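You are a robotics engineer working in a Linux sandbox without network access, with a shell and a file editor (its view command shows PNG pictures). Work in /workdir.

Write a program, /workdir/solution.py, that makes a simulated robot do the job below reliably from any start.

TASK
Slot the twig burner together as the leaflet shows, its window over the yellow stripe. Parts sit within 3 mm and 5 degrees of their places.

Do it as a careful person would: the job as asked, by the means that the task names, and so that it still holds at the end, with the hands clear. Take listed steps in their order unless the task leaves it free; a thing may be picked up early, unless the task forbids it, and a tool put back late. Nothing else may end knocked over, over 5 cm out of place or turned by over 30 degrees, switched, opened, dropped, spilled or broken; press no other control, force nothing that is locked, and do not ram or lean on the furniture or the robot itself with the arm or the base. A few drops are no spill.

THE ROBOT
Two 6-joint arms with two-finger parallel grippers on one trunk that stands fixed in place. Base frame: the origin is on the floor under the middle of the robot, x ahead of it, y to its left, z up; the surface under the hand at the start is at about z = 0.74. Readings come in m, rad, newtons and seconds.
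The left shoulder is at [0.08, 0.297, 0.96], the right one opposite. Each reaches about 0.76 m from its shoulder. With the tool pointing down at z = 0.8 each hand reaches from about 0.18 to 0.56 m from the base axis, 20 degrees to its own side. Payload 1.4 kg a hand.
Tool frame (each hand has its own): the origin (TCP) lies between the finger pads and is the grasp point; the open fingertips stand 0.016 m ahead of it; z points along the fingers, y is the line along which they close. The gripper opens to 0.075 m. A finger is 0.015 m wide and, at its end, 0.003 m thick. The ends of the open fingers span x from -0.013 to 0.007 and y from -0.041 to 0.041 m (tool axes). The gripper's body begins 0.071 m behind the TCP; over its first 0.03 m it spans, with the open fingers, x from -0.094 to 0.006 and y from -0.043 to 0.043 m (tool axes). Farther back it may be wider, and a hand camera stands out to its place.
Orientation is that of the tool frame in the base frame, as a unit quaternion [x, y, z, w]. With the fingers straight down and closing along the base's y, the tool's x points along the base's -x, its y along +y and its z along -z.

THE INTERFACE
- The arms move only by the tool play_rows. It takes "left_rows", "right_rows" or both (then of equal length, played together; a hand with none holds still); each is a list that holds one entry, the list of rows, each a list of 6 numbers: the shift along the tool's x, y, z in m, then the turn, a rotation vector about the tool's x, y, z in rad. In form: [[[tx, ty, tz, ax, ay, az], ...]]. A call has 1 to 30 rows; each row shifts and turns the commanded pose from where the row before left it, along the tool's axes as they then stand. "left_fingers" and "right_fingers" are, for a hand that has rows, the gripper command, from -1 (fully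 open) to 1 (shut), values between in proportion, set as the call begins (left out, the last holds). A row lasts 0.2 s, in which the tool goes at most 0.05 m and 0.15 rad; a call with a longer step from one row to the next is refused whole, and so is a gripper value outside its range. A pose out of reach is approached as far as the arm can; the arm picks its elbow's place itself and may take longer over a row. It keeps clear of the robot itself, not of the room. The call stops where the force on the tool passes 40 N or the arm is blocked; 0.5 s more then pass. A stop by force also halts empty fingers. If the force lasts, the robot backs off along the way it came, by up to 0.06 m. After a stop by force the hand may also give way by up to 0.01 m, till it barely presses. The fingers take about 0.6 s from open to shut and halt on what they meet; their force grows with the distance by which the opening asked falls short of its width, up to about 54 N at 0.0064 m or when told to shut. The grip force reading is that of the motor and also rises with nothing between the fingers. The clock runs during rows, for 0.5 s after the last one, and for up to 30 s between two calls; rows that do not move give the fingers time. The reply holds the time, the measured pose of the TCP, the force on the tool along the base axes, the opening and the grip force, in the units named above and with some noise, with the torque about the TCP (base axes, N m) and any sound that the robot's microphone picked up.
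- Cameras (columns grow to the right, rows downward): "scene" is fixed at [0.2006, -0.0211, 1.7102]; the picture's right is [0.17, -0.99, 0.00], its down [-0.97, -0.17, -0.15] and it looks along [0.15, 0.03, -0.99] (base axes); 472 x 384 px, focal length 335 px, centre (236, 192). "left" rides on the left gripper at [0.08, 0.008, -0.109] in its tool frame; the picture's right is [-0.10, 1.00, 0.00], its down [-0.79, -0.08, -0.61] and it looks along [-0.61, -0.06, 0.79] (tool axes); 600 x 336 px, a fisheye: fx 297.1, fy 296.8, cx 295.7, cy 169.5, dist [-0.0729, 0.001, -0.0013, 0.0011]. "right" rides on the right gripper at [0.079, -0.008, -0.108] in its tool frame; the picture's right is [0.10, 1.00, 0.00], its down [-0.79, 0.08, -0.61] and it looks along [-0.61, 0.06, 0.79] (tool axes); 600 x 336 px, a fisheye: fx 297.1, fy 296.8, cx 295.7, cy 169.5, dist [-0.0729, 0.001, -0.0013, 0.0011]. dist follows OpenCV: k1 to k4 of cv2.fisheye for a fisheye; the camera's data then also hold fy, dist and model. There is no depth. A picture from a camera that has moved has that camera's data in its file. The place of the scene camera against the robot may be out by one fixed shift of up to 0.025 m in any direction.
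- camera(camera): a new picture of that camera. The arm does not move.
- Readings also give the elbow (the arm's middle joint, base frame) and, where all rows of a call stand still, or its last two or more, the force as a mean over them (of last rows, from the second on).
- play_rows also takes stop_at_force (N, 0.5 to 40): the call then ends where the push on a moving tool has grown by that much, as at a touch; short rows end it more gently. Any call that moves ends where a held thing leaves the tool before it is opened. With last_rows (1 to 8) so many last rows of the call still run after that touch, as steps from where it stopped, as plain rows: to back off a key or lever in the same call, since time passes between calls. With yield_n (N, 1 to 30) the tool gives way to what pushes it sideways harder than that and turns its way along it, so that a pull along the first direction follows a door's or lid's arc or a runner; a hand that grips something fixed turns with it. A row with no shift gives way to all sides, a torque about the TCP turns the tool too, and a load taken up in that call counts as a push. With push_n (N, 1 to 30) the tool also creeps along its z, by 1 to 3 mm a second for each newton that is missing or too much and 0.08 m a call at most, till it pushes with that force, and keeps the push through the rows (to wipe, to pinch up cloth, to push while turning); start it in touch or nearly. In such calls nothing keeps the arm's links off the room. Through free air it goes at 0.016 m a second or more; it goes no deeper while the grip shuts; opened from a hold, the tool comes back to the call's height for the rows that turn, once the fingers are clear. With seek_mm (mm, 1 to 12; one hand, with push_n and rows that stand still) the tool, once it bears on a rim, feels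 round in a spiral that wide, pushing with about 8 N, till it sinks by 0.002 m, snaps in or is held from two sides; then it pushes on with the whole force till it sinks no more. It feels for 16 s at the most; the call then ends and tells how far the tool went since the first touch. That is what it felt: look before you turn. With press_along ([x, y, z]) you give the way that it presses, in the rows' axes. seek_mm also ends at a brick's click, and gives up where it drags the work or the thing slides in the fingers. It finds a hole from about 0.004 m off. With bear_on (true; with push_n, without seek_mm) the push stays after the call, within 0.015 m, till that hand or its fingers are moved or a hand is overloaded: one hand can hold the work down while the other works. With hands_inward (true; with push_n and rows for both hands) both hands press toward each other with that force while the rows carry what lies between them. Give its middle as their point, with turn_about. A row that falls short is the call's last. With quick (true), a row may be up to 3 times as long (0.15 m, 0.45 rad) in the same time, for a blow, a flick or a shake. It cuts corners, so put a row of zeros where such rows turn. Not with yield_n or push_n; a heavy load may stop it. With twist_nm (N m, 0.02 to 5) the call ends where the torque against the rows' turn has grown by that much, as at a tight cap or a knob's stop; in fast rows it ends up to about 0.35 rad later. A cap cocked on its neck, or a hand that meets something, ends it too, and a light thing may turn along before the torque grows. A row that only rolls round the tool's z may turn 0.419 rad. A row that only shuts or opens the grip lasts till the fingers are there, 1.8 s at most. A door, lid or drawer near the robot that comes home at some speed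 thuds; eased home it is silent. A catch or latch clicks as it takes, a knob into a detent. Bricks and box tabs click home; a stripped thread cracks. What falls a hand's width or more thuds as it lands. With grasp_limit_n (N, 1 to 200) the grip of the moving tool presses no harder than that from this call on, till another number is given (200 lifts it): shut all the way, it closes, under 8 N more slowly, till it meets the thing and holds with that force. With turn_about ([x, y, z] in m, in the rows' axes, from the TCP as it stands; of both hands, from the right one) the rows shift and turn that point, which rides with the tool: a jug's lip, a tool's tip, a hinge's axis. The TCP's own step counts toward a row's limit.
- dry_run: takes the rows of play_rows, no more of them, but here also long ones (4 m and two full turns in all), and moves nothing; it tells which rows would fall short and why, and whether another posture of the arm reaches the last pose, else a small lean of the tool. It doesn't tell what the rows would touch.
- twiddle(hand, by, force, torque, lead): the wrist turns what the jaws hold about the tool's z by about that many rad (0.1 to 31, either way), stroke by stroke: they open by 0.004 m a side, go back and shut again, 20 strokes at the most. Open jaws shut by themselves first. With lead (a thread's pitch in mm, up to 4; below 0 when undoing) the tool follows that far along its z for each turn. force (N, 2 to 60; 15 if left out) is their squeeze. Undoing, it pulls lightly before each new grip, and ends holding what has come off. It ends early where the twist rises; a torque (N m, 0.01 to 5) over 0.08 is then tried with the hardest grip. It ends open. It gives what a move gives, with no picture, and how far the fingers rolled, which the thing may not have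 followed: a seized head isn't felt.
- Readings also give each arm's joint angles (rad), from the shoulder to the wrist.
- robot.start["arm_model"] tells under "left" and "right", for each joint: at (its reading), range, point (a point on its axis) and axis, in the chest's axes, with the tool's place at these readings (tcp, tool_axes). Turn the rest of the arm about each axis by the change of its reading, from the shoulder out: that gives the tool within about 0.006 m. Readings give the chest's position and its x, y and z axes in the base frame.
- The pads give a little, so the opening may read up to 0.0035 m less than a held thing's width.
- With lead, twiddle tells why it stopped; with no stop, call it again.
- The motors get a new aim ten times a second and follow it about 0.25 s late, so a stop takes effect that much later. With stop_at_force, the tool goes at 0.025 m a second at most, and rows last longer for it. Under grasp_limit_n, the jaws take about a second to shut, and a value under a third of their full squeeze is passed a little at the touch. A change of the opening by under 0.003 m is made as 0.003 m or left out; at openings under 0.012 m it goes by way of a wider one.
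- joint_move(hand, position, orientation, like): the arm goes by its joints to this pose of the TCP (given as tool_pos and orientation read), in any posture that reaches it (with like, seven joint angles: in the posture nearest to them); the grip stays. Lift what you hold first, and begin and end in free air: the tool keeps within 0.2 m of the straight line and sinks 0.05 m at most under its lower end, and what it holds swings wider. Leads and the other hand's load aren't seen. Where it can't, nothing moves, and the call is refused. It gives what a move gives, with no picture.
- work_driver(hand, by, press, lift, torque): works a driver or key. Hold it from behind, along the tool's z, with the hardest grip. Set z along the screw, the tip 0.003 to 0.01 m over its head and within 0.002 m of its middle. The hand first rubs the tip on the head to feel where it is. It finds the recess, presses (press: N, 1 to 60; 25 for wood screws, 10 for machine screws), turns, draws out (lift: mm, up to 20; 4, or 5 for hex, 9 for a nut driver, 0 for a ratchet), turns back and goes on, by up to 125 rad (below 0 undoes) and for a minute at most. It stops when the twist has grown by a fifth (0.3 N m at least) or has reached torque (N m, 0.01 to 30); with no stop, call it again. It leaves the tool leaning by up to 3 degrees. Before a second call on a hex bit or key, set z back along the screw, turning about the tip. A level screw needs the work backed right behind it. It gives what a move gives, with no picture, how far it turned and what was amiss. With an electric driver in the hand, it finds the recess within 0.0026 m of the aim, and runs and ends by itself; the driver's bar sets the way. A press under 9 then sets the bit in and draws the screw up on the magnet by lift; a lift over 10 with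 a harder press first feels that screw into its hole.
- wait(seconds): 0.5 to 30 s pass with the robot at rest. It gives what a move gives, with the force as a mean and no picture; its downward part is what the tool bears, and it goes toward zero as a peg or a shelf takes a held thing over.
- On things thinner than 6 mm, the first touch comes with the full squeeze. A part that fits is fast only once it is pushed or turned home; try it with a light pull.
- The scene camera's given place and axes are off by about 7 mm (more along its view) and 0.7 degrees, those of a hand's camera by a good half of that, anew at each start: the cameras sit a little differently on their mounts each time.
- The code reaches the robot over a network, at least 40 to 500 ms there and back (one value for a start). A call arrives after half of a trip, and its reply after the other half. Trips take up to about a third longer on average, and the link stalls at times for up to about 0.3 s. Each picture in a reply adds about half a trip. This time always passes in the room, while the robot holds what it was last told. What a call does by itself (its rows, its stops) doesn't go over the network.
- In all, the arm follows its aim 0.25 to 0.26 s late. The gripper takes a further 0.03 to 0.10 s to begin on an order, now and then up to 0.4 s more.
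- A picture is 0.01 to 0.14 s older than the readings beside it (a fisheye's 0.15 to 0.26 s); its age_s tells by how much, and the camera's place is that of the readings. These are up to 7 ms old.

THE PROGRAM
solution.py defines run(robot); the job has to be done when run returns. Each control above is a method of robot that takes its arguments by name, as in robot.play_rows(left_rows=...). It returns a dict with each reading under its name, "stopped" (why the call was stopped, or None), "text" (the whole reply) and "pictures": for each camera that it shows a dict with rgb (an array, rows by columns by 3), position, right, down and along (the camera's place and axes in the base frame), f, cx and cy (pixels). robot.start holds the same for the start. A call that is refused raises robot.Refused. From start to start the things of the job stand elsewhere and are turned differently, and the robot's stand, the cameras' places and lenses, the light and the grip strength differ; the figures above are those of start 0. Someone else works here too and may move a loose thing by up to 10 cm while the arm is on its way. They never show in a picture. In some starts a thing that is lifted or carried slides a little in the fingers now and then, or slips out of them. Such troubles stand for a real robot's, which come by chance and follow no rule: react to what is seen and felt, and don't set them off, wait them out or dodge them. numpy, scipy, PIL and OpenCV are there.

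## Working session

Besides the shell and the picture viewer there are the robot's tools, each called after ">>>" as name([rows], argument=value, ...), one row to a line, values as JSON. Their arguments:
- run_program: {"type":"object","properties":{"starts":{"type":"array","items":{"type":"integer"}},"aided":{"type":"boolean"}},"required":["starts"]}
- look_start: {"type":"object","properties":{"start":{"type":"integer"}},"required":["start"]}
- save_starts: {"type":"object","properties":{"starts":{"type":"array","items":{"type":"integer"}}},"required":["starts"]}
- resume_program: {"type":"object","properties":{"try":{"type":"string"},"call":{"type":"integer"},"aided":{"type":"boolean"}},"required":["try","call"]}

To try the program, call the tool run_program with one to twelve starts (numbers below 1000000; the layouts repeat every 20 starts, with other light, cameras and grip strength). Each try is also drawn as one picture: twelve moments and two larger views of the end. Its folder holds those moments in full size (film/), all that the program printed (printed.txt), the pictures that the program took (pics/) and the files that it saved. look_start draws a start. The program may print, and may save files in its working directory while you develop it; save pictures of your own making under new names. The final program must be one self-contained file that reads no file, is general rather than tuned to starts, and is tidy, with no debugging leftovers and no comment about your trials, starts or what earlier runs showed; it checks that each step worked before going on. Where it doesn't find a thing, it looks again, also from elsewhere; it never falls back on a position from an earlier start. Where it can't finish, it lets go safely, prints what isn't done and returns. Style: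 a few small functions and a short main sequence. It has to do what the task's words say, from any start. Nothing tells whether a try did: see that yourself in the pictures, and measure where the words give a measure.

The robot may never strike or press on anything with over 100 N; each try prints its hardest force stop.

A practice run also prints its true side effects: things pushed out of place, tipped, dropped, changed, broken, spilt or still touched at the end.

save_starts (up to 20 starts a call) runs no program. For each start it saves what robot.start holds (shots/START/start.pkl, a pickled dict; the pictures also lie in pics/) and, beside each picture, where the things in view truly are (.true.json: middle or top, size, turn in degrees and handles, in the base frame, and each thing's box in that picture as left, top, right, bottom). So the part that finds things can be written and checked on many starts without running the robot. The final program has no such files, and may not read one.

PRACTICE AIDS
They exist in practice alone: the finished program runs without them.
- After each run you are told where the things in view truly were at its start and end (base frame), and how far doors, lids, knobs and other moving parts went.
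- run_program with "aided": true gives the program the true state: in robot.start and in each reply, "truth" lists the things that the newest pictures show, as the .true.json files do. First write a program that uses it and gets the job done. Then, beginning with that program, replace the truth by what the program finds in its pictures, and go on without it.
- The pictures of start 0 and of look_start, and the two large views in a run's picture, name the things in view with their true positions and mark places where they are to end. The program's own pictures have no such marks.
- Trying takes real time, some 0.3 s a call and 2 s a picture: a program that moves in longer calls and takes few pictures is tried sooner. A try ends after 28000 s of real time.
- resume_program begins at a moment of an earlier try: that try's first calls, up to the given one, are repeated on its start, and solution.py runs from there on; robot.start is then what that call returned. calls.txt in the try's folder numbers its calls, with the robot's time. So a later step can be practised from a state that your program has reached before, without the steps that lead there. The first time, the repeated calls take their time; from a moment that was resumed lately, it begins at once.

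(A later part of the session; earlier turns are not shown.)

```bash
cd /workdir && cat src/40_arm.py src/50_bench.py
```

```text
# ---------------------------------------------------------------- arms

JOINTS = [0, 1, 3, 4, 5, 6]
HAND_BALLS = np.array([(x, y, -80, 24) for x in (-75, -45, -12) for y in (-40, 0, 40)]
                      + [(-44, 0, -122, 38), (82, 0, -112, 22), (50, 0, -118, 12), (20, 0, -118, 12)]) * MM
FINGER_BALLS = np.array([(3, 1, 9, 7), (-1, 2, -4, 10), (-4, 5, -22, 13), (-24, 4, -24, 13),
                         (-8, 11, -46, 17), (-40, 9, -46, 17), (-70, 9, -56, 17)]) * MM


class Chain:
    """The joints of an arm. Its methods take many postures or poses at a time."""

    def __init__(self, start, side):
        model = start['arm_model'][side]
        chest = pose(start['chest position'], np.array(start['chest axes']).T)
        self.at, self.limits = np.array(model['at'])[JOINTS], np.array(model['range'])[JOINTS]
        self.points = carry(chest, np.array(model['point'])[JOINTS])
        self.axes = unit(np.array(model['axis'])[JOINTS] @ chest[:3, :3].T)
        self.tool = chest @ pose(model['tcp'], Rotation.from_matrix(np.array(model['tool_axes']).T).as_matrix())
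        self.crossed = np.cross(self.axes[:, None], -np.eye(3))

    def forward(self, angles):
        """The tool's pose, and a point on each joint's axis with its direction."""
        turn = (angles - self.at)[..., None, None]
        joints = np.zeros(angles.shape + (4, 4)) + np.eye(4)
        joints[..., :3, :3] += np.sin(turn) * self.crossed + (1 - np.cos(turn)) * (self.crossed @ self.crossed)
        joints[..., :3, 3] = self.points - np.einsum('...jab,jb->...ja', joints[..., :3, :3], self.points)
        for j in range(1, 6):
            joints[..., j, :, :] = joints[..., j - 1, :, :] @ joints[..., j, :, :]
        points, axes = (np.einsum('...jab,jb->...ja', joints[..., :3, :3], v) for v in (self.points, self.axes))
        return joints[..., 5, :, :] @ self.tool, points + joints[..., :3, 3], axes

    def solve(self, goals, near=None, bent=0):
        """The joint angles for these poses, less `bent`, and how far each posture stays from the ends of the range."""
        goals = np.asarray(goals)
        if near is None:
            ahead = goals[..., :3, 3] - self.points[0]
            heading = np.arctan2(ahead[..., 1], ahead[..., 0])
            facing = np.arctan2(-goals[..., 0, 1], goals[..., 1, 1])
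            roll = (heading - facing + np.pi) % (2 * np.pi) - np.pi
            near = np.stack([heading, roll], -1) @ np.eye(6)[[0, 5]] * self.axes[0, 2] + (0, 0.5, 1.5, 0.8, 1.57, 0)
        angles = np.zeros(goals.shape[:-2] + (6,)) + near
        for _ in range(20):
            tool, points, axes = self.forward(angles)
            turn = Rotation.from_matrix(goals[..., :3, :3] @ np.swapaxes(tool[..., :3, :3], -1, -2)).as_rotvec()
            miss = np.concatenate([goals[..., :3, 3] - tool[..., :3, 3], turn], -1)
            if np.abs(miss).max() < 1e-6:
                break
            rates = np.concatenate([np.cross(axes, tool[..., None, :3, 3] - points), axes], -1)
            step = np.linalg.solve(rates @ np.swapaxes(rates, -1, -2) + 1e-5 * np.eye(6), rates @ miss[..., None])[..., 0]
            angles += step / np.maximum(1, np.abs(step).max(-1, keepdims=True) / 0.4)
        stretch = np.linalg.norm(points[..., 3, :] - points[..., 1, :], axis=-1)
        full = np.linalg.norm(np.diff(self.points[1:4], axis=0), axis=1).sum()
        hand = np.einsum('...ab,nb->...na', tool[..., :3, :], [(0.085, 0, -0.115, 1), (-0.08, 0, -0.08, 1), (0, 0, 0, 1)])
        upper = np.linspace(points[..., 1, :] - 0.04 * Z, points[..., 2, :], 6)
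        folded = np.linalg.norm(upper[..., None, :] - hand, axis=-1).min((0, -1))
        angles = angles - bent
        room = np.minimum(angles - self.limits[:, 0], self.limits[:, 1] - angles).min(-1)
        room = np.minimum(room, 10 * np.minimum(full - stretch, folded - 0.09))
        return angles, np.where(np.abs(miss).max(-1) < 1e-4, room, -1)


class Arm:
    """An arm with its camera. `read` is the tool's pose as the motors tell it, `tool` as it is believed to be."""

    ERRORS = np.r_[np.full(6, 0.02),                    # joint offsets
                   0, 0.003, 0.004, 0.015, 0.02, 0.01,  # sag for each N m of weight
                   np.full(6, 0.001),                   # backlash
                   np.full(6, 0.0012),                  # what changes with each move
                   doubt(3, 0.3),                       # the shoulder's place
                   doubt((3, 3, 5), 0.3)]               # the camera's place

    def __init__(self, robot, belief, side):
        self.robot, self.belief, self.side, self.sign = robot, belief, side, 1 if side == 'left' else -1
        self.chain = Chain(robot.start, side)
        self.cells = belief.enrol(self, self.ERRORS)
        self.errors = np.zeros(len(self.cells))
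        self.errors[12] = 0.002
        self.angles, self.lash, self.held, self.grasp = self.chain.at, np.zeros(6), None, 0
        self.take(robot.start)
        self.aim = self.read
        self.mount = inverse(self.read) @ Picture(robot.start['pictures'][side]).given

    def correct(self, change):
        self.errors += change
        self.refresh()

    def bends(self, angles):
        """How the joints' true angles differ from these readings with each of the errors."""
        tool, points, axes = self.chain.forward(angles)
        centres = np.vstack([(points[1:3] + points[2:4]) / 2, points[4:], carry(tool, (-0.044, 0, -0.08)), tool[:3, 3]])
        weights = np.r_[15, 10, 5, 4, 7, self.held.weight if self.held else 0]
        torque = [axes[j] @ np.cross(centres - points[j], -Z)[max(j - 1, 0):].T @ weights[max(j - 1, 0):] for j in range(6)]
        return np.hstack([np.eye(6), np.diag(torque), np.diag(self.lash), np.eye(6)])

    def refresh(self):
        shoulder = pose(self.chain.points[0])
        self.base = stepped(shoulder, self.errors[24:30]) @ inverse(shoulder)
        bent, points, axes = self.chain.forward(self.angles + self.bend @ self.errors[:24])
        self.tool = self.base @ bent @ inverse(self.chain.forward(self.angles)[0]) @ self.read
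        self.rates = np.hstack([np.c_[np.cross(points, axes), axes].T @ self.bend, adjoint(shoulder)])

    def slopes(self):
        return self.belief.slopes(self.cells[:30], self.rates)

    def camera(self):
        """The camera's believed pose and its slopes."""
        place = stepped(self.tool @ self.mount, self.errors[30:])
        return place, self.slopes() + self.belief.slopes(self.cells[30:], adjoint(place))

    def take(self, reply):
        self.reply = reply
        self.opening = reply[self.side + '_width']
        self.shape = hand_shape(self.opening / MM)
        turn = Rotation.from_quat(reply[self.side + '_orientation']).as_matrix()
        self.arrive(pose(reply[self.side + '_tool_pos'], turn), np.array(reply[self.side + '_joint angles'])[JOINTS])

    def arrive(self, read, near):
        """Notes a new reading; the farther the joints went, the less of their last error holds."""
        angles = self.chain.solve(read, near)[0]
        went, self.angles, self.read = angles - self.angles, angles, read
        self.lash = np.clip(self.lash - went / 0.0022, -1, 1)
        kept = np.exp(-np.abs(went) / 0.01 - np.abs(went).max() / 0.03)
        passing, offsets = self.cells[18:24], self.cells[:6]
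        self.errors[18:24] *= kept
        self.belief.rewrite(passing, self.belief.slopes(passing, np.diag(kept)), np.diag((1 - kept ** 2) * self.ERRORS[18:24] ** 2))
        self.belief.cover[offsets, offsets] += np.abs(went) * 0.0015 ** 2
        self.bend = self.bends(angles)
        self.refresh()

    def posture(self, goal):
        """The readings of the joints at which the tool truly is at this pose."""
        angles = self.chain.solve(inverse(self.base) @ goal)[0]
        return angles - self.bends(angles) @ self.errors[:24]

    def postures(self, goals):
        """The same for many poses, more roughly, with the room that the joints have left."""
        return self.chain.solve(inverse(self.base) @ goals, bent=self.bend @ self.errors[:24])

    def play(self, aims, rest=1, opening=None, **options):
        """Plays one row to each of these poses and tells whether they all ran."""
        aims, lag = [self.aim] + list(aims), self.aim @ inverse(self.read)
        rows = [step_of(inverse(a) @ b).tolist() for a, b in zip(aims, aims[1:])] + [[0.] * 6] * rest
        if opening is not None:
            options[self.side + '_fingers'] = float(np.clip(1 - opening / 0.0375, -1, 1))
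        for first in range(0, len(rows), 30):
            self.take(self.robot.play_rows(**{self.side + '_rows': [rows[first:first + 30]]}, **options))
            stopped, short = self.reply['stopped'], 'out of reach' in self.reply['text']
            self.aim = self.read if stopped else lag @ self.read if short else aims[-1]
            if self.held and self.opening < self.grasp - 1.5 * MM:
                raise Slip
            if stopped or short:
                return False
        return True

    def sweep(self, aims, pace, turn=0.08, **options):
        """Takes the aim straight to each of these poses in turn."""
        way = [self.aim]
        for aim in aims:
            step = step_of(inverse(way[-1]) @ aim)
            way += between(way[-1], aim, int(max(np.linalg.norm(step[:3]) / pace, np.linalg.norm(step[3:]) / turn)) + 1)
        return self.play(way[1:], **options)

    def travel(self, postures, pace=0.035, **options):
        """Goes through these postures by the joints."""
        way, aims = [self.chain.solve(self.aim, self.angles)[0]] + list(postures), []
        if not self.held and np.abs(way[0] - self.angles).max() > 0.05:
            way[0], self.aim = self.angles, self.read
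        for a, b in zip(way, way[1:]):
            tools = self.chain.forward(np.linspace(a, b, 9))[0]
            steps = np.array([step_of(step) for step in inverse(tools[:-1]) @ tools[1:]])
            need = max(np.linalg.norm(steps[:, :3], axis=1).max() / pace, np.linalg.norm(steps[:, 3:], axis=1).max() / 0.13)
            aims += list(self.chain.forward(np.linspace(a, b, int(8 * need) + 2)[1:])[0])
        return self.play(aims, **options)

    def glide(self, goal, pace=0.015, **options):
        """Goes straight toward this pose, by as much as it now lacks."""
        angles = self.chain.solve(self.aim @ inverse(self.tool) @ goal, self.angles)[0]
        return self.sweep([self.chain.forward(np.clip(angles, *(self.chain.limits + (0.01, -0.01)).T))[0]], pace, **options)

    def settle(self, goal, within=1.2 * MM, tries=4):
        """Corrects what the soft joints leave over."""
        for _ in range(tries):
            miss = step_of(inverse(self.tool) @ goal)
            if np.linalg.norm(miss * (1, 1, 1, 0.08, 0.08, 0.08)) < within:
                break
            self.glide(goal)

    def grip(self, opening, **options):
        self.play([], rest=4, opening=opening, **options)

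    def balls(self, angles, opening, truly=True):
        """Balls (x, y, z, radius) round the arm, the hand, its fingers and its load, in many postures:
        where they truly are, or where the robot takes them to be."""
        tool, points, _ = self.chain.forward(angles + truly * self.bend @ self.errors[:24])
        finger = FINGER_BALLS + (0, opening / 2, 0, 0)
        hand = np.vstack([HAND_BALLS, finger, finger * (1, -1, 1, 1)] + ([self.held.balls()] if self.held and truly else []))
        links = [points[..., j, :] * (1 - t) + points[..., j + 1, :] * t for j in (1, 2) for t in np.arange(1, 6) / 5]
        links = np.stack(links[2:] + [points[..., 4, :]], -2)
        centres = np.concatenate([links, hand[:, :3] @ np.swapaxes(tool[..., :3, :3], -1, -2) + tool[..., None, :3, 3]], -2)
        radii = np.r_[np.full(links.shape[-2], 0.046), hand[:, 3]]
        centres = carry(self.base, centres) if truly else centres
        return np.concatenate([centres, np.broadcast_to(radii[:, None], centres.shape[:-1] + (1,))], -1)


# ---------------------------------------------------------------- looking

SIGHT_FLOOR = np.diag(doubt(0.08, 0.04) ** 2)
SLIDE = doubt((1, 0.03, 1), (0.03, 0.85, 0.03))  # the ways in which a part can slide between the pads

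Match = namedtuple('Match', 'place firm quality count')


class Deck:
    """The robot's deck, as a thing that may hide what lies beyond and below its front edge."""

    @staticmethod
    def hides(eye, points):
        ahead, _, up = np.array([0.175, 0, 0.866]) - eye
        return (ahead > 0) & ((points - eye) @ (up, 0, -ahead) > 0)


class Overhead(Body):
    """The fixed camera."""
    side = 'scene'

    def camera(self):
        return self.pose, self.slopes()


def relative(eye, body):
    """The believed pose of a body, or of a tool, in a camera's frame, and its slopes."""
    camera, slopes = eye.camera()
    place = body.tool if body is eye else body.pose
    return inverse(camera) @ place, adjoint(inverse(place)) @ (body.slopes() - slopes)


class Bench:
    """The robot and the things before it."""

    def __init__(self, robot):
        self.robot, self.belief, self.rng = robot, Belief(), np.random.default_rng(1)
        self.arms = [Arm(robot, self.belief, side) for side in ('left', 'right')]
        self.foot = Body(self.belief, 'foot plate', foot_shape(), stripe=STRIPE)
        self.parts = make_parts(self.belief, self.foot)
        self.combs = make_combs(self.belief, self.parts)
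        self.leaflet = Body(self.belief, 'leaflet', Shape(block(0, 100, -240, 240, 0, 297), piece=200))
        self.overhead = Overhead(self.belief, 'scene camera', None)
        self.overhead.put(Picture(robot.start['pictures']['scene']).given, doubt(17, 0.7))
        self.wary, self.surveyed = True, False
        self.lenses = {arm: Picture(robot.start['pictures'][arm.side]) for arm in self.arms}

    @property
    def bodies(self):
        return [body for body in [self.foot, self.leaflet] + self.combs + self.parts if body.place is not None]

    def other(self, arm):
        return self.arms[1 - self.arms.index(arm)]

    def covers(self, camera, but):
        """The shapes that may hide something, with their poses in the camera's frame."""
        back = inverse(camera)
        return ([(body.shape, back @ body.pose) for body in self.bodies if body not in but]
                + [(arm.shape, back @ arm.tool) for arm in self.arms if arm not in but])

    def riders(self, base):
        return [part for part in self.parts if part.berth and part.berth.base is base]

    def whole(self, base):
        """The shape of a thing together with the parts that stand in it."""
        return Shape(base.shape.faces + [[carry(part.berth.place, loop * MM) / MM for loop in face]
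                                         for part in self.riders(base) for face in part.shape.faces])

    def rack(self, base):
        """Believes the parts that stand in a comb or on the foot plate to be at their places in it."""
        for part in self.riders(base):
            part.put(part.berth.place, doubt((2 if base.wooden else 0.5, 0.4, 0.3), (0.8, 0.2, 0.3)), base)

    def jog(self, thing, shift):
        """Allows for a thing having slid on the table by about so many mm."""
        thing.loosen(doubt((shift, shift, 0), (0, 0, shift * 0.7)))
        self.rack(thing)

    def snap(self, eye):
        picture = Picture(self.robot.camera(camera=eye.side)['pictures'][eye.side])
        if eye in self.arms:
            eye.arrive(picture.given @ inverse(eye.mount), eye.angles)
        return picture

    def chart(self, picture, eye, but=()):
        cube = np.vstack([np.eye(3), -np.eye(3)])
        covers = [carry(body.pose, body.shape.a) for body in self.bodies if body not in but]
        covers += [ball[:3] + ball[3] * cube for arm in self.arms if arm is not eye for ball in arm.balls(arm.angles, arm.opening)]
        return Chart(picture, eye.camera()[0], covers)

    def search(self, eye, things):
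        """Looks for things all over a new picture, the plainest first, and returns those that seem to be there.
        `things` gives for each the spots where it has been looked for in vain."""
        def scan(thing):
            unfound = [body for other in things if other not in found for body in [other] + self.riders(other)]
            return self.chart(picture, eye, unfound).find(thing, self.whole(thing), things[thing])

        picture, found = self.snap(eye), []
        for thing in sorted(things, key=lambda thing: len(things) > 1 and -scan(thing).quality):
            rough = scan(thing)
            say('  search', eye.side, thing.name, round(float(rough.quality), 2), step_of(eye.camera()[0] @ rough.place)[[0, 1, 5]] * (1e3, 1e3, 1 / DEG))
            if rough.quality > 0.27:
                thing.put(eye.camera()[0] @ rough.place, doubt((60, 60, 0.2), (0.1, 0.1, 20)))
                self.belief.learn(lambda: relative(eye, thing), rough.place, rough.firm)
                self.rack(thing)
                found.append(thing)
        return found

    def take_bearing(self, arm, thing):
        """Finds a thing that stands some way from where a hand's camera expects it; tells whether it was plainly seen."""
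        picture = self.snap(arm)
        rough = self.chart(picture, arm, self.bodies).find(thing, self.whole(thing), anywhere=False)
        guesses = [rough._replace(place=rough.place @ pose(bars * GRATE_PITCH * MM * X)) for bars in (0, -1, 1)]
        match = max((self.match(picture, arm, thing, whole=True, rough=guess) for guess in guesses), key=lambda match: match.quality)
        say('  bearing', arm.side, thing.name, round(float(rough.quality), 2), round(float(match.quality), 2), match.count)
        return self.accept(match, arm, thing) and self.sight(picture, arm, thing, new=True)

    def match(self, picture, arm, body, slide=None, whole=False, rough=None):
        """Lays a body, or the arm's own fingers, on a picture: its pose in the camera's frame, the information
        in that, the share of its edge pieces that were met and the number of those that should be seen."""
        (place, slopes), camera = relative(arm, body), arm.camera()[0]
        spread = self.belief.spread(slopes) + 4 * SIGHT_FLOOR
        if slide is not None:
            place, spread = place @ pose(-slide * Z), spread + body.slack(6 * SLIDE)
        if rough:
            place, spread = rough.place, inverse(rough.firm + inverse(spread))
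        shape = self.whole(body) if whole else body.shape
        covers = self.covers(camera, [body] + self.riders(body) * whole)
        for _ in range(4):
            edges = Edges(picture, shape, place, covers + [(shape, place)])
            if len(edges.index) < 12:
                return Match(place, None, 0, 0)
            edges.match(spread, self.rng)
            place = stepped(place, edges.step)
            spread = inverse(edges.firm / 60 + inverse(spread))
            if np.abs(edges.slope @ edges.step).max() < 1.5:
                break
        hidden = Deck.hides(camera[:3, 3], carry(camera @ place, shape.point[edges.index]))
        met = edges.met[~hidden | (edges.size[:, 0] > 0.03)]
        firm = np.linalg.solve(np.eye(6) + edges.firm @ SIGHT_FLOOR * (400 if whole else 1), edges.firm)
        return Match(place, firm, met.sum() / max(len(met), 1), len(met))

    def sight(self, picture, arm, body, new=False):
        """Learns from a picture where a body is, and whether a held one has slid in the fingers.
        Tells whether it was there, or None if too little of it can be seen."""
        if self.riders(body) and self.belief.spread(relative(arm, body)[1])[0, 0] > (2.5 * MM) ** 2:
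            self.accept(self.match(picture, arm, body, whole=True), arm, body)
        match = self.match(picture, arm, body)
        if body is not arm and body.holder:
            slides = [self.match(picture, arm, body, slide) for slide in np.arange(0, body.hold, 9 * MM)]
            slid = max(slides, key=lambda slid: slid.quality * (slid.count > 25))
            if slid.count > 25 and slid.quality > max(match.quality + 0.1, 0.6):
                body.loosen(10 * SLIDE)
                match = slid
        return self.accept(match, arm, body, new)

    def accept(self, match, arm, body, new=False):
        """Half of a body's edges have to be met, and for a new find more than chance could add to that."""
        if match.count < 12 or match.quality < 0.5 + new * 0.9 / np.sqrt(match.count):
            return False if match.count > 30 else None
        self.belief.learn(lambda: relative(arm, body), match.place, match.firm)
        return True

    def look(self, arm, *bodies):
        """Takes a picture and sights the foot plate and these bodies; tells for each whether it was there."""
        picture = self.snap(arm)
        return {body: self.sight(picture, arm, body) for body in dict.fromkeys((self.foot,) + bodies)}

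    def check_hold(self, arm, *eyes):
        """Sees how the held part now sits in the fingers."""
        arm.held.loosen(0.7 * SLIDE)
        for eye in (arm,) + eyes:
            self.look(eye, arm.held)

    def blur(self, arm, tool, bodies, focus):
        """How unsure the bodies' poses round a point would stay after a picture from this pose of the tool."""
        camera = tool @ inverse(arm.tool) @ arm.camera()[0]
        covers = self.covers(camera, [arm]) + [(arm.shape, inverse(camera) @ tool), (Deck, inverse(camera))]
        total = 0
        for body in bodies:
            slope = Edges(self.lenses[arm], body.shape, inverse(camera) @ body.pose, covers).slope
            lever = adjoint(pose(-carry(inverse(body.pose), focus)))
            left = lever @ inverse(slope.T @ slope / 2 + np.diag(doubt(3, 3) ** -2)) @ lever.T
            total += np.diag(left) @ (1, 1, 0.5, 0.002, 0.002, 0.003)
        return np.sqrt(total)
```

```bash
cd /workdir && cat src/55_search.py src/60_plan.py
```

```text
# ---------------------------------------------------------------- searching the table

CELL = 2.5 * MM
MAP = np.stack(np.meshgrid(np.arange(0.12, 0.82, CELL), np.arange(-0.52, 0.52, CELL), [TABLE], indexing='ij'), -1)[:, :, 0]


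class Chart:
    """A picture laid out as maps of level planes over the table, leaving out what known shapes cover."""

    def __init__(self, picture, camera, covers):
        self.picture, self.back, self.levels = picture, inverse(camera), {}
        self.free = np.ones(picture.rgb.shape[:2], np.float32)
        for points in covers:
            points = carry(self.back, points)
            if np.any(points[:, 2] > 0.02):
                outline = cv2.convexHull(np.int32(picture.project(points[points[:, 2] > 0.02])))
                cv2.fillConvexPoly(self.free, outline, 0)

    def level(self, height):
        """The tones at this height, where they count, and the direction of their edges as a doubled angle."""
        if height not in self.levels:
            points = carry(self.back, MAP + height * Z)
            pixels = self.picture.project(points)
            tones = self.picture.read(self.picture.tones, pixels)
            shown = self.picture.read(self.free, pixels) * self.picture.shows(pixels) * (points[..., 2] > 0)
            bright = cv2.GaussianBlur(tones[..., :1], (0, 0), 1.5)[..., None] + 6
            down, along = np.gradient(cv2.GaussianBlur(tones, (0, 0), 0.5), axis=(0, 1))
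            slope = (down + 1j * along) / bright
            grain = (slope ** 2).sum(2) / ((np.abs(slope) ** 2).sum(2) + 0.06 ** 2) * shown
            self.levels[height] = tones, shown, cv2.GaussianBlur(np.dstack([grain.real, grain.imag]), (0, 0), 0.7)
        return self.levels[height]

    def find(self, body, shape, refuted=(), anywhere=True):
        """A rough match, in the camera's frame, of a body that stands anywhere or near its believed place."""
        points, reaches = upper_edges(shape)
        heights, half = np.round(points[:, 2] / 0.008) * 0.008, body.shape.half / MM
        tones, shown, _ = self.level(0.016)
        yellow = np.clip(tones[..., 1] / (tones[..., 0] + 3) * 2.5 - 0.3, 0, 1) * shown
        unlikely = sum(0.2 * (np.linalg.norm(MAP - spot, axis=2) < 0.05) for spot in refuted)
        best, yaws = (-1, None), np.arange(-180, 180, 5) if body.stripe else np.arange(-90, 90, 5)
        for yaw in yaws if anywhere else step_of(body.pose)[5] / DEG + np.arange(-12, 13, 4):
            turn = np.exp(1j * yaw * DEG)
            warm = np.minimum(averaged(yellow, (-half[0], half[0], -half[1], half[1]), turn), 0.3)
            score = 0.3 * averaged(yellow, body.stripe, turn) - 0.25 if body.stripe else warm - 0.3 if body.wooden else -warm
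            score = score - unlikely if anywhere else score / 2 - 20 * np.sum((MAP - body.pose[:3, 3]) ** 2, 2)
            normals = -(reaches * turn) ** 2 / np.abs(reaches) / np.abs(reaches).sum()
            for height in set(heights):
                here, grain = heights == height, self.level(height)[2]
                spots = points[here] @ (1, 1j, 0) * turn
                score += gathered(grain[..., 0], spots, normals[here].real) + gathered(grain[..., 1], spots, normals[here].imag)
            if score.max() > best[0]:
                best = score.max(), pose(MAP.reshape(-1, 3)[score.argmax()], yaw * DEG * Z)
        place = self.back @ best[1]
        sight = unit(inverse(place)[:3, 3])
        return Match(place, block_diag((np.eye(3) - np.outer(sight, sight)) / 0.006 ** 2, np.diag(Z) / (2.5 * DEG) ** 2), best[0], 0)

    def leaflet(self):
        """The middle of the leaflet's lower edge, where white begins, with y along that edge."""
        tones, shown, _ = self.level(0)
        pale = tones[..., 0] - np.abs(tones[..., 1])
        white = (np.clip(3 * pale / np.percentile(pale[shown > 0.5], 96) - 1.2, 0, 1) - 0.2) * shown
        patches = {(0, 12, -210, 210): 1, (0, 80, -210, 210): 1, (-12, 0, -210, 210): -1, (-80, 0, -210, 210): -2}
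        yaws = np.arange(-15, 15.1, 2.5) * DEG
        scores = np.array([sum(weight * averaged(white, patch, turn) for patch, weight in patches.items())
                           for turn in np.exp(1j * yaws)]) * (MAP[..., 0] > 0.45)
        yaw, row, column = np.unravel_index(scores.argmax(), scores.shape)
        return pose(MAP[row, column], yaws[yaw] * Z)


def upper_edges(shape):
    """Points on the edges that a shape shows from above, and the edges' directions as x + iy."""
    seen = np.maximum(shape.normal[shape.face[shape.edge], 2], shape.normal[shape.beside[shape.edge], 2]) > 0.9
    seen &= ~shape.hides(2 * Z, shape.point)
    points = [(shape.point + share * shape.reach)[seen] for share in (-2 / 3, 0, 2 / 3)]
    return np.vstack(points), np.tile(shape.reach[seen] @ (1, 1j, 0), 3)


def gathered(image, spots, weights):
    """For each cell of a map, the weighted sum of the map at these spots (x + iy) round it."""
    radius = int(np.abs(spots).max() / CELL) + 2
    cells, kernel = np.round(spots / CELL) + radius * (1 + 1j), np.zeros((2 * radius + 1,) * 2, np.float32)
    np.add.at(kernel, (cells.real.astype(int), cells.imag.astype(int)), weights)
    return cv2.filter2D(np.float32(image), -1, kernel, borderType=cv2.BORDER_CONSTANT)


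def averaged(image, patch, turn):
    """For each cell of a map, its mean over a turned patch (x0, x1, y0, y1 in mm) round that cell."""
    spots = (np.linspace(*patch[:2], 40)[:, None] + 1j * np.linspace(*patch[2:], 80)).ravel() * MM
    return gathered(image, spots * turn, 1 / len(spots))


# ---------------------------------------------------------------- planning

TOP = ((0.5, 0, TABLE - 0.5), (1, 1, 0.5))
TRUNK = [((-0.1, 0, 0.826), (0.262, 0.45, 0.028)), ((0, 0, 1), (0.07, 0.07, 1))]  # the deck and the mast
UNSEEN = ((0.5, 0, TABLE), (0.33, 0.5, 0.16))  # where things may stand that have not been found

Grip = namedtuple('Grip', 'arm hold lean span flip')


def box_gap(balls, boxes):
    """How far each set of balls stays from these boxes, each given by its pose and its half sizes."""
    gap = np.full(balls.shape[:-1], 1.)
    for place, half in boxes:
        out = np.abs(carry(inverse(place), balls[..., :3])) - half
        gap = np.minimum(gap, np.linalg.norm(np.maximum(out, 0), axis=-1) + np.minimum(out.max(-1), 0))
    return (gap - balls[..., 3]).min(-1)


def clearance(bench, arm, angles, opening, skip=(), keep_out=(), fingers=True):
    """How far the arm stays in each posture from the table, the things on it, the trunk and the other arm."""
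    balls, other = arm.balls(angles, opening), bench.other(arm)
    trunk = [(pose(middle), half) for middle, half in TRUNK]
    boxes = [(pose(middle), half) for middle, half in [TOP] + [UNSEEN] * bench.wary]
    boxes += [body.box for body in bench.bodies if body.holder is not arm and body not in skip]
    gaps = [box_gap(balls if fingers else balls[..., :9 + len(HAND_BALLS), :], boxes), box_gap(balls, trunk),
            box_gap(arm.balls(angles, opening, truly=False), trunk) - 0.008]
    for ball in [] if other in skip else np.vstack([other.balls(other.angles, other.opening), *keep_out]):
        gaps.append((np.linalg.norm(balls[..., :3] - ball[:3], axis=-1) - balls[..., 3]).min(-1) - ball[3] - 0.018)
    return np.min(gaps, 0)


def waypoints(bench, arm, ends):
    """Postures above and round the ends of a way and between them, with the hand tilted as at the ends or more."""
    tools = arm.chain.forward(ends)[0]
    middles = [pose((tools[0, :3, 3] + tools[1, :3, 3]) / 2, tool[:3, :3]) for tool in tools]
    anywhere = [pose(bench.rng.uniform((0.22, -0.35, 0.9), (0.5, 0.35, 1.08)), tool[:3, :3]) for tool in list(tools) * 20]
    vias = []
    for tool in list(tools) + middles:
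        back = unit((arm.chain.points[0] - tool[:3, 3]) * (1, 1, 0))
        side = np.cross(Z, back)
        for up, lean in ((0.025, 0), (0.05, 0), (0.09, 0), (0.13, 0), (0.18, 0), (0.06, 0.2), (0.1, 0.35), (0.15, 0.5)):
            for away in (0 * back, 0.05 * back, 0.11 * back, 0.07 * side, -0.07 * side):
                vias.append(pose(tool[:3, 3] + up * Z + away, lean * side) @ pose(turn=tool[:3, :3]))
    angles, room = arm.chain.solve(vias + anywhere)
    return angles[room > 0.08]


def route(bench, arm, goal, opening):
    """The postures of a short free way to this posture, or None."""
    def gaps(angles):
        return clearance(bench, arm, angles, opening)

    ends = np.array([arm.angles, goal])
    spots, tight = arm.chain.forward(ends)[0][:, :3, 3], gaps(ends)
    for margin in (0.022, 0.012):
        nodes = np.vstack([ends, waypoints(bench, arm, ends)])
        gap = np.r_[1, 1, gaps(nodes[2:])]
        nodes, gap = nodes[gap > margin], gap[gap > margin]
        length = np.linalg.norm((nodes[:, None] - nodes) * (4, 4, 3, 2, 1.5, 1), axis=2)
        cost = length + 0.3 + 10 * np.maximum(0.06 - gap, 0)
        free = set()
        for _ in range(400):
            before = dijkstra(cost, indices=0, return_predecessors=True)[1]
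            if before[1] < 0:
                break
            way = [1]
            while way[0]:
                way.insert(0, before[way[0]])
            for a, b in set(zip(way, way[1:])) - free:
                angles = np.linspace(nodes[a], nodes[b], int(length[a, b] * 8) + 5)
                gone = np.linalg.norm(arm.chain.forward(angles)[0][:, None, :3, 3] - spots, axis=2)
                if np.any(gaps(angles) < np.minimum(margin, (tight - 0.002 + 0.15 * gone).min(1))):
                    cost[a, b] = cost[b, a] = 0
                    cost[[a, b]] *= 1.03
                    break
                free.add((a, b))
            else:
                return nodes[way[1:]]


def go(bench, arm, goal, opening=None):
    """Takes the tool to this pose through free air."""
    for _ in range(3):
        way = route(bench, arm, arm.posture(goal), max(arm.opening, opening or 0))
        if way is None:
            continue
        if arm.travel(way, pace=0.025 if arm.held else 0.04, rest=2, opening=opening):
            return
        if np.linalg.norm(step_of(inverse(arm.tool) @ goal) * (1, 1, 1, 0.1, 0.1, 0.1)) < 0.02:
            return
    raise Trouble(f'the {arm.side} hand finds no free way')


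def park(bench, arm):
    goal = pointing((0.29, 0.41 * arm.sign, 1), 15 * arm.sign, 10)
    if np.linalg.norm(arm.tool[:3, 3] - goal[:3, 3]) > 0.04:
        go(bench, arm, goal)


def watch(bench, arm, bodies, focus, keep_out=()):
    """Takes the arm's camera to where it sees these bodies best round a point; tells whether it got there."""
    tools = []
    for yaw in range(-165, 181, 15):
        for pitch in range(0, 61, 12):
            for distance, tilt in ((0.16, 18), (0.2, 12), (0.2, 24), (0.25, 18), (0.25, 30), (0.32, 24), (0.36, 20)):
                spot = arm.mount[:3, 3] + distance * np.array([-np.sin(tilt * DEG), 0, np.cos(tilt * DEG)])
                tools.append(pointing(focus, yaw, pitch) @ pose(-spot))
    tools = np.array(tools)
    angles, room = arm.postures(tools)
    tools, angles = tools[room > 0.12], angles[room > 0.12]
    free = clearance(bench, arm, angles, 0.075, keep_out=keep_out) > 0.02
    tools = bench.rng.permutation(tools[free])[:70]
    for tool in sorted(tools, key=lambda tool: bench.blur(arm, tool, bodies, focus))[:8]:
        with suppress(Trouble):
            go(bench, arm, tool, 0.075)
            return True
    return False


def headroom(bench, part):
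    """How far a part has to rise to be clear of what it stands in."""
    points = carry(part.pose, part.shape.point)
    balls = np.c_[points, np.full(len(points), MM)]
    tops = [carry(body.pose, body.shape.a)[:, 2].max() for body in bench.bodies
            if body is not part and box_gap(balls, [body.box]) < 0]
    return max(tops, default=TABLE + 0.012) - points[:, 2].min() + 0.018


def strain(bench, arm, part, tools, lift):
    """A cost for holding the part at each of these tool poses and so much higher; infinite where it cannot be done."""
    angles, room = arm.postures(np.concatenate([tools, raised(tools, lift)]))
    opening = min(max(part.spans) * MM + 0.02, 0.075)
    gap = clearance(bench, arm, angles, opening, [part, bench.other(arm)], fingers=False)
    room, gap = room.reshape(2, -1).min(0), gap.reshape(2, -1).min(0)
    failures = sum(np.abs(angles[:len(tools)] - posture).max(1) < 0.15 for posture in part.failed)
    cost = np.interp(room, (0, 0.05, 0.25), (3, 1.2, 0)) + np.interp(gap, (0, 0.004, 0.02), (2.5, 1, 0)) + failures
    return np.where((room > 0.01) & (gap > 0), cost, np.inf)


def best_grip(bench, part, berth):
    """The best way to take a part and set it on this berth, or None."""
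    options = list(product(range(0, 360, 180 // len(part.spans)), range(-25, 61, 5), part.shifts))
    holds = np.array([part.grip(*option) for option in options])
    base = np.array([abs(pitch - 15) / 30 + (yaw % 180) / 120 + abs(shift) / 60 for yaw, pitch, shift in options])
    best = (np.inf, None)
    for arm in bench.arms:
        picks = {lean: strain(bench, arm, part, part.pose @ part.leaning(lean) @ holds, headroom(bench, part)) + abs(lean) / 20
                 for lean in part.leans}
        seats = {flip: strain(bench, arm, part, berth.base.pose @ berth.place @ pose(turn=flip * DEG * Z) @ holds, berth.entry + 0.02)
                 for flip in (0, 180)}
        for lean, flip in product(picks, seats):
            cost = base + picks[lean] + seats[flip]
            index = cost.argmin()
            if cost[index] < best[0]:
                span = part.spans[options[index][0] % 180 // 90] * MM
                best = cost[index], Grip(arm, holds[index], lean, span, pose(turn=flip * DEG * Z))
                chosen = options[index] + (lean, round(float(picks[lean][index]), 1), round(float(seats[flip][index]), 1))
    if best[1]: say('  grip', best[1].arm.side, chosen)
    return best[1]
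```

```bash
cd /workdir && cat src/65_fitting.py
```

```text
# ---------------------------------------------------------------- slotting in

def facing(part, berth):
    """The pose of a berth, turned whichever way round lies nearer to the part."""
    place = berth.base.pose @ berth.place
    return place if place[:3, 0] @ part.pose[:3, 0] > 0 else place @ pose(turn=np.pi * Z)


def sits(part, berth):
    """Whether the part's lower end is believed to be down in this berth."""
    corners = np.array(list(product((-1, 1), (-1, 1), (0,)))) * part.shape.half
    miss = (carry(inverse(facing(part, berth)) @ part.pose, corners) - corners) / MM
    return np.all(np.abs(miss) < (4 if berth is part.seat else 9, 4, 4.5)) and miss[:, 2].mean() < 3


class Fitting:
    """Moves a held part about a berth. Offsets are in mm and degrees, and count from where its leading corner
    is level with the rim; x and y point to the two walls that this corner is to find."""

    def __init__(self, bench, part, berth, flip):
        self.bench, self.part, self.arm, self.berth = bench, part, part.holder, berth
        self.place, self.depth, self.eyes = berth.place @ flip, berth.entry / MM, []
        self.sides = bench.parts[3:5] if berth is part.seat and part in bench.parts[5:7] else []
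        self.cornered = berth is part.seat and part.corner.any()
        aside = self.place[:3, 3] * (1, 1, 0)
        outward = self.place[:3, 1] @ (aside if aside.any() else carry(inverse(berth.base.pose), self.arm.chain.points[0]))
        self.signs = np.array([np.sign(inverse(part.place)[0, 0]), np.sign(outward) or 1, 1])
        self.corner = pose(part.corner * self.signs)

    @property
    def rim(self):
        return raised(self.berth.base.pose @ self.place, self.berth.entry) @ self.corner

    @property
    def offset(self):
        return (inverse(self.rim) @ self.part.pose @ self.corner)[:3, 3] * self.signs / MM

    def goal(self, x, y, z, roll=0, pitch=0):
        """The tool's pose for these offsets. Where the slits guide the part, they are left some play to do so."""
        step = np.r_[self.signs * (x, y, z) * MM, -roll * self.signs[1] * DEG, pitch * self.signs[0] * DEG, 0]
        if self.sides and self.eyes and self.offset[2] < -10:
            play = doubt((0, 1, 0), (0.7, 0, 0.7))
            step += np.clip(step_of(inverse(self.rim) @ self.part.pose @ self.corner) - step, -play, play)
        return stepped(self.rim, step) @ inverse(self.part.place @ self.corner)

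    def post_lookout(self):
        """Brings the free hand's camera to where it sees the part go in, if there is such a place."""
        other, self.eyes = self.bench.other(self.arm), []
        tools = [self.goal(0, 0, z) for z in (-self.depth, -self.depth / 2, 35)] + [self.goal(0, 0, 0, 6, 5)]
        swept = [self.arm.balls(self.arm.posture(tool), 0.03) for tool in tools]
        found = watch(self.bench, other, [self.part, self.berth.base] + self.sides, self.rim[:3, 3], swept)
        self.eyes, self.lag = [other] * found + [self.arm], self.arm.aim @ inverse(self.arm.tool)

    def line_up(self):
        """Sights the held part and its berth; tells whether the berth is still about where it was."""
        bench, base = self.bench, self.berth.base
        for shift in (0.7, 4):
            bench.jog(base, shift)
            for side in self.sides:
                side.loosen(doubt(0.3, (0.3 if bench.parts[5].done else 3, 0, 0.3)))
            seen = [bench.look(eye, base, self.part, *(self.sides or bench.riders(base)))[base] for eye in self.eyes]
            if True in seen or False not in seen:
                return True
        return False

    def hover(self, *offsets):
        """Comes down to these offsets and tells whether the way was free; if so, notes how far the aim lies from the tool."""
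        goal = self.goal(*offsets)
        self.arm.glide(raised(goal, 7 * MM))
        self.arm.settle(raised(goal, 5 * MM), 1.5 * MM, 2)
        for _ in range(2):
            self.arm.glide(goal, pace=3 * MM)
            if self.offset[2] < offsets[2] + 4:
                self.lag = self.arm.aim @ inverse(self.arm.tool)
                return True
        return False

    def relax(self):
        """Stops pressing."""
        self.arm.sweep([self.lag @ self.arm.tool], 8 * MM)

    def back_out(self):
        self.relax()
        for level in np.linspace(self.offset[2], 18, int(abs(self.offset[2] - 18) / 30) + 2)[1:]:
            self.arm.glide(self.goal(*self.offset[:2] * (1, not self.sides), level + 4), pace=8 * MM)

    def aim(self, x, y, z, roll=0, pitch=0, bear_x=0, bear_y=0):
        """The aim for these offsets. To bear sideways, the wrist is told to swing the corner so much farther."""
        rim, wrist = self.rim, self.arm.chain.forward(self.arm.angles)[1][4]
        swing = np.cross(rim[:3, :3] @ (self.signs * (bear_x, bear_y, 0) * MM), Z) / (wrist[2] - rim[2, 3])
        rise = max(np.cross(swing, rim[:3, 3] - wrist)[2], 0)
        return pose(wrist - rise * Z, swing) @ pose(-wrist) @ self.lag @ self.goal(x, y, z, roll, pitch)

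    def push(self, *stops, pace=2.5 * MM):
        """Aims at these offsets in turn; the soft joints yield to what the part meets."""
        self.arm.sweep([self.aim(*stop) for stop in stops], pace, 0.02)
        say('    ', np.array(stops[-1]), self.offset)
        return self.offset

    def find_wall(self, tilt):
        """Draws the leading corner across the rim until it drops in and meets the wall."""
        landed = self.push((-3, -3, -3.5, *tilt))[2]
        for bear in range(6, 31, 6) if landed < 3 else ():
            _, across, height = self.push((-3, -3, -3.5 - bear / 15, *tilt, 0, bear), pace=1.2 * MM)
            dropped = height < min(landed - 0.9, 0.3) or height < -2.5
            if across > (-1 if dropped else 5):
                return dropped
        return landed < 3

    def corner_first(self, roll=5, pitch=4):
        """Sets one corner into the pocket, draws it to the two walls and then rights the part."""
        self.arm.settle(self.goal(-3, 6, 22, roll, pitch), 3 * MM, 2)
        self.arm.glide(self.goal(-3, 4, 10, roll, pitch), pace=8 * MM)
        if not self.hover(-3, -3, 3, roll, pitch) or not self.find_wall((roll, pitch)):
            return
        if self.push((-3, 0, -6, roll, pitch, 0, 8), (-3, 0, -9, roll, pitch, 0, 3))[2] > -1:
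            return
        bear, x = 8, -3
        for _ in range(5):
            bear, before = bear + min(2.5 - x, 7), x
            x = self.push((0, 0, -8, roll, pitch, bear, 4))[0]
            if x > -0.2 or -1.7 < x < before + 0.3:
                break
        firm = 8 if self.part.corner[1] > 0.02 else 3
        self.push((0, 0, -8, roll, pitch, bear, 1.35 * firm), (0, 0, -9, 0, pitch, bear, firm),
                  (0, 0, -12, 0, -0.5, bear - 3, firm), (0, 0, -self.depth - 9))

    def lower(self, x, z, y=0, pitch=0):
        """Steers down to this height, and tells whether it got there."""
        for level in np.linspace(self.offset[2], z, int(abs(self.offset[2] - z) / 14) + 2)[1:]:
            for _ in range(2):
                self.arm.glide(self.goal(x, y, level, 0, pitch), pace=4 * MM)
                say('     lower', detail(self), np.array([x, y, level, pitch]), self.offset)
                if self.offset[2] < level + 3.5:
                    break
            else:
                self.relax()
                return False
        return True

    def steer(self, *offsets):
        self.arm.settle(self.goal(*offsets), 1 * MM)
        say('     steer', detail(self), np.array(offsets), self.offset)

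    def ease(self, x, z, pitch=0):
        """Lowers the part; where it jams, backs off a little and goes on."""
        for _ in range(3):
            if self.lower(x, z, 0, pitch):
                return True
            self.steer(x, 0, self.offset[2] + 8, 0, pitch)
        return False

    def straight(self):
        """Sets the part down level, and where it stays on the rim tries again a little to either side."""
        self.hover(0, 0, 4)
        for y in (0, 0.8, -0.8, 1.6, -1.6):
            self.steer(0, y, 2.5)
            if self.lower(0, -5.5, y):
                return self.lower(0, -self.depth)

    def face(self, side):
        """Makes the slit for this side plate the leading corner, and returns the offset at which it catches that
        plate: a little short of where the plate leans to, since from there it can only yield back."""
        spots = carry(inverse(self.berth.base.pose @ self.place) @ side.pose, np.array([(-48, 0, 62), (48, 0, 62)]) * MM)
        along = spots[np.abs(spots[:, 1]).argmin(), 0]
        self.signs[0] = np.sign(along)
        self.corner = pose(48 * MM * self.signs[0] * X)
        return 0.8 * (abs(along) / MM - 48)

    def catch(self, side, pitch, depth, righting=0.):
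        """Brings a slit over its side plate, which any touch may tip, and lowers it onto that plate,
        losing `righting` degrees of tilt for each mm of lean so that the other slit does not bind."""
        x = self.face(side)
        for turn in range(8):
            if abs(x - self.offset[0]) > 1 or not -54 < self.offset[2] < -48:
                self.steer(x, 0, -51.5, 0, pitch)
            self.line_up()
            x = self.face(side)
            say('     side', np.array([x]), self.offset)
            if abs(x - self.offset[0]) < 1.2 + turn / 6 and self.lower(x, depth, pitch=pitch + righting * max(x, 0)):
                return True
        return False

    def interlock(self, pitch=5.5):
        """Slides an end plate down the slits of the side plates: so far to one side that both their mouths guide
        its lower edge, and tilted, so that its own slits catch one plate after the other."""
        second, first = sorted(self.sides, key=self.face)
        x = np.clip(5 - self.face(second), 0, 5)
        self.face(first)
        self.hover(x, 0, 5, 0, pitch)
        self.steer(x, 0, 4, 0, pitch)
        if self.ease(x, -49, pitch) and self.catch(first, pitch, -63.5) and self.catch(second, -pitch, -61, 0.35):
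            if self.ease(0, -66):
                self.ease(0, -self.depth)

    def insert(self):
        """Slots the part in and presses it home; tells whether it is seen to sit."""
        self.interlock() if self.sides else self.corner_first() if self.cornered else self.straight()
        for _ in range(3):
            if self.offset[2] > 4.5 - self.depth:
                return False
            self.arm.glide(raised(self.arm.tool, -4 * MM))
            self.bench.jog(self.berth.base, 0.5)
            self.bench.check_hold(self.arm, *self.eyes[:-1])
            note('tried', self.arm, self.part)
            if self.offset[2] < 1.5 - self.depth:
                break
        return sits(self.part, self.berth)
```

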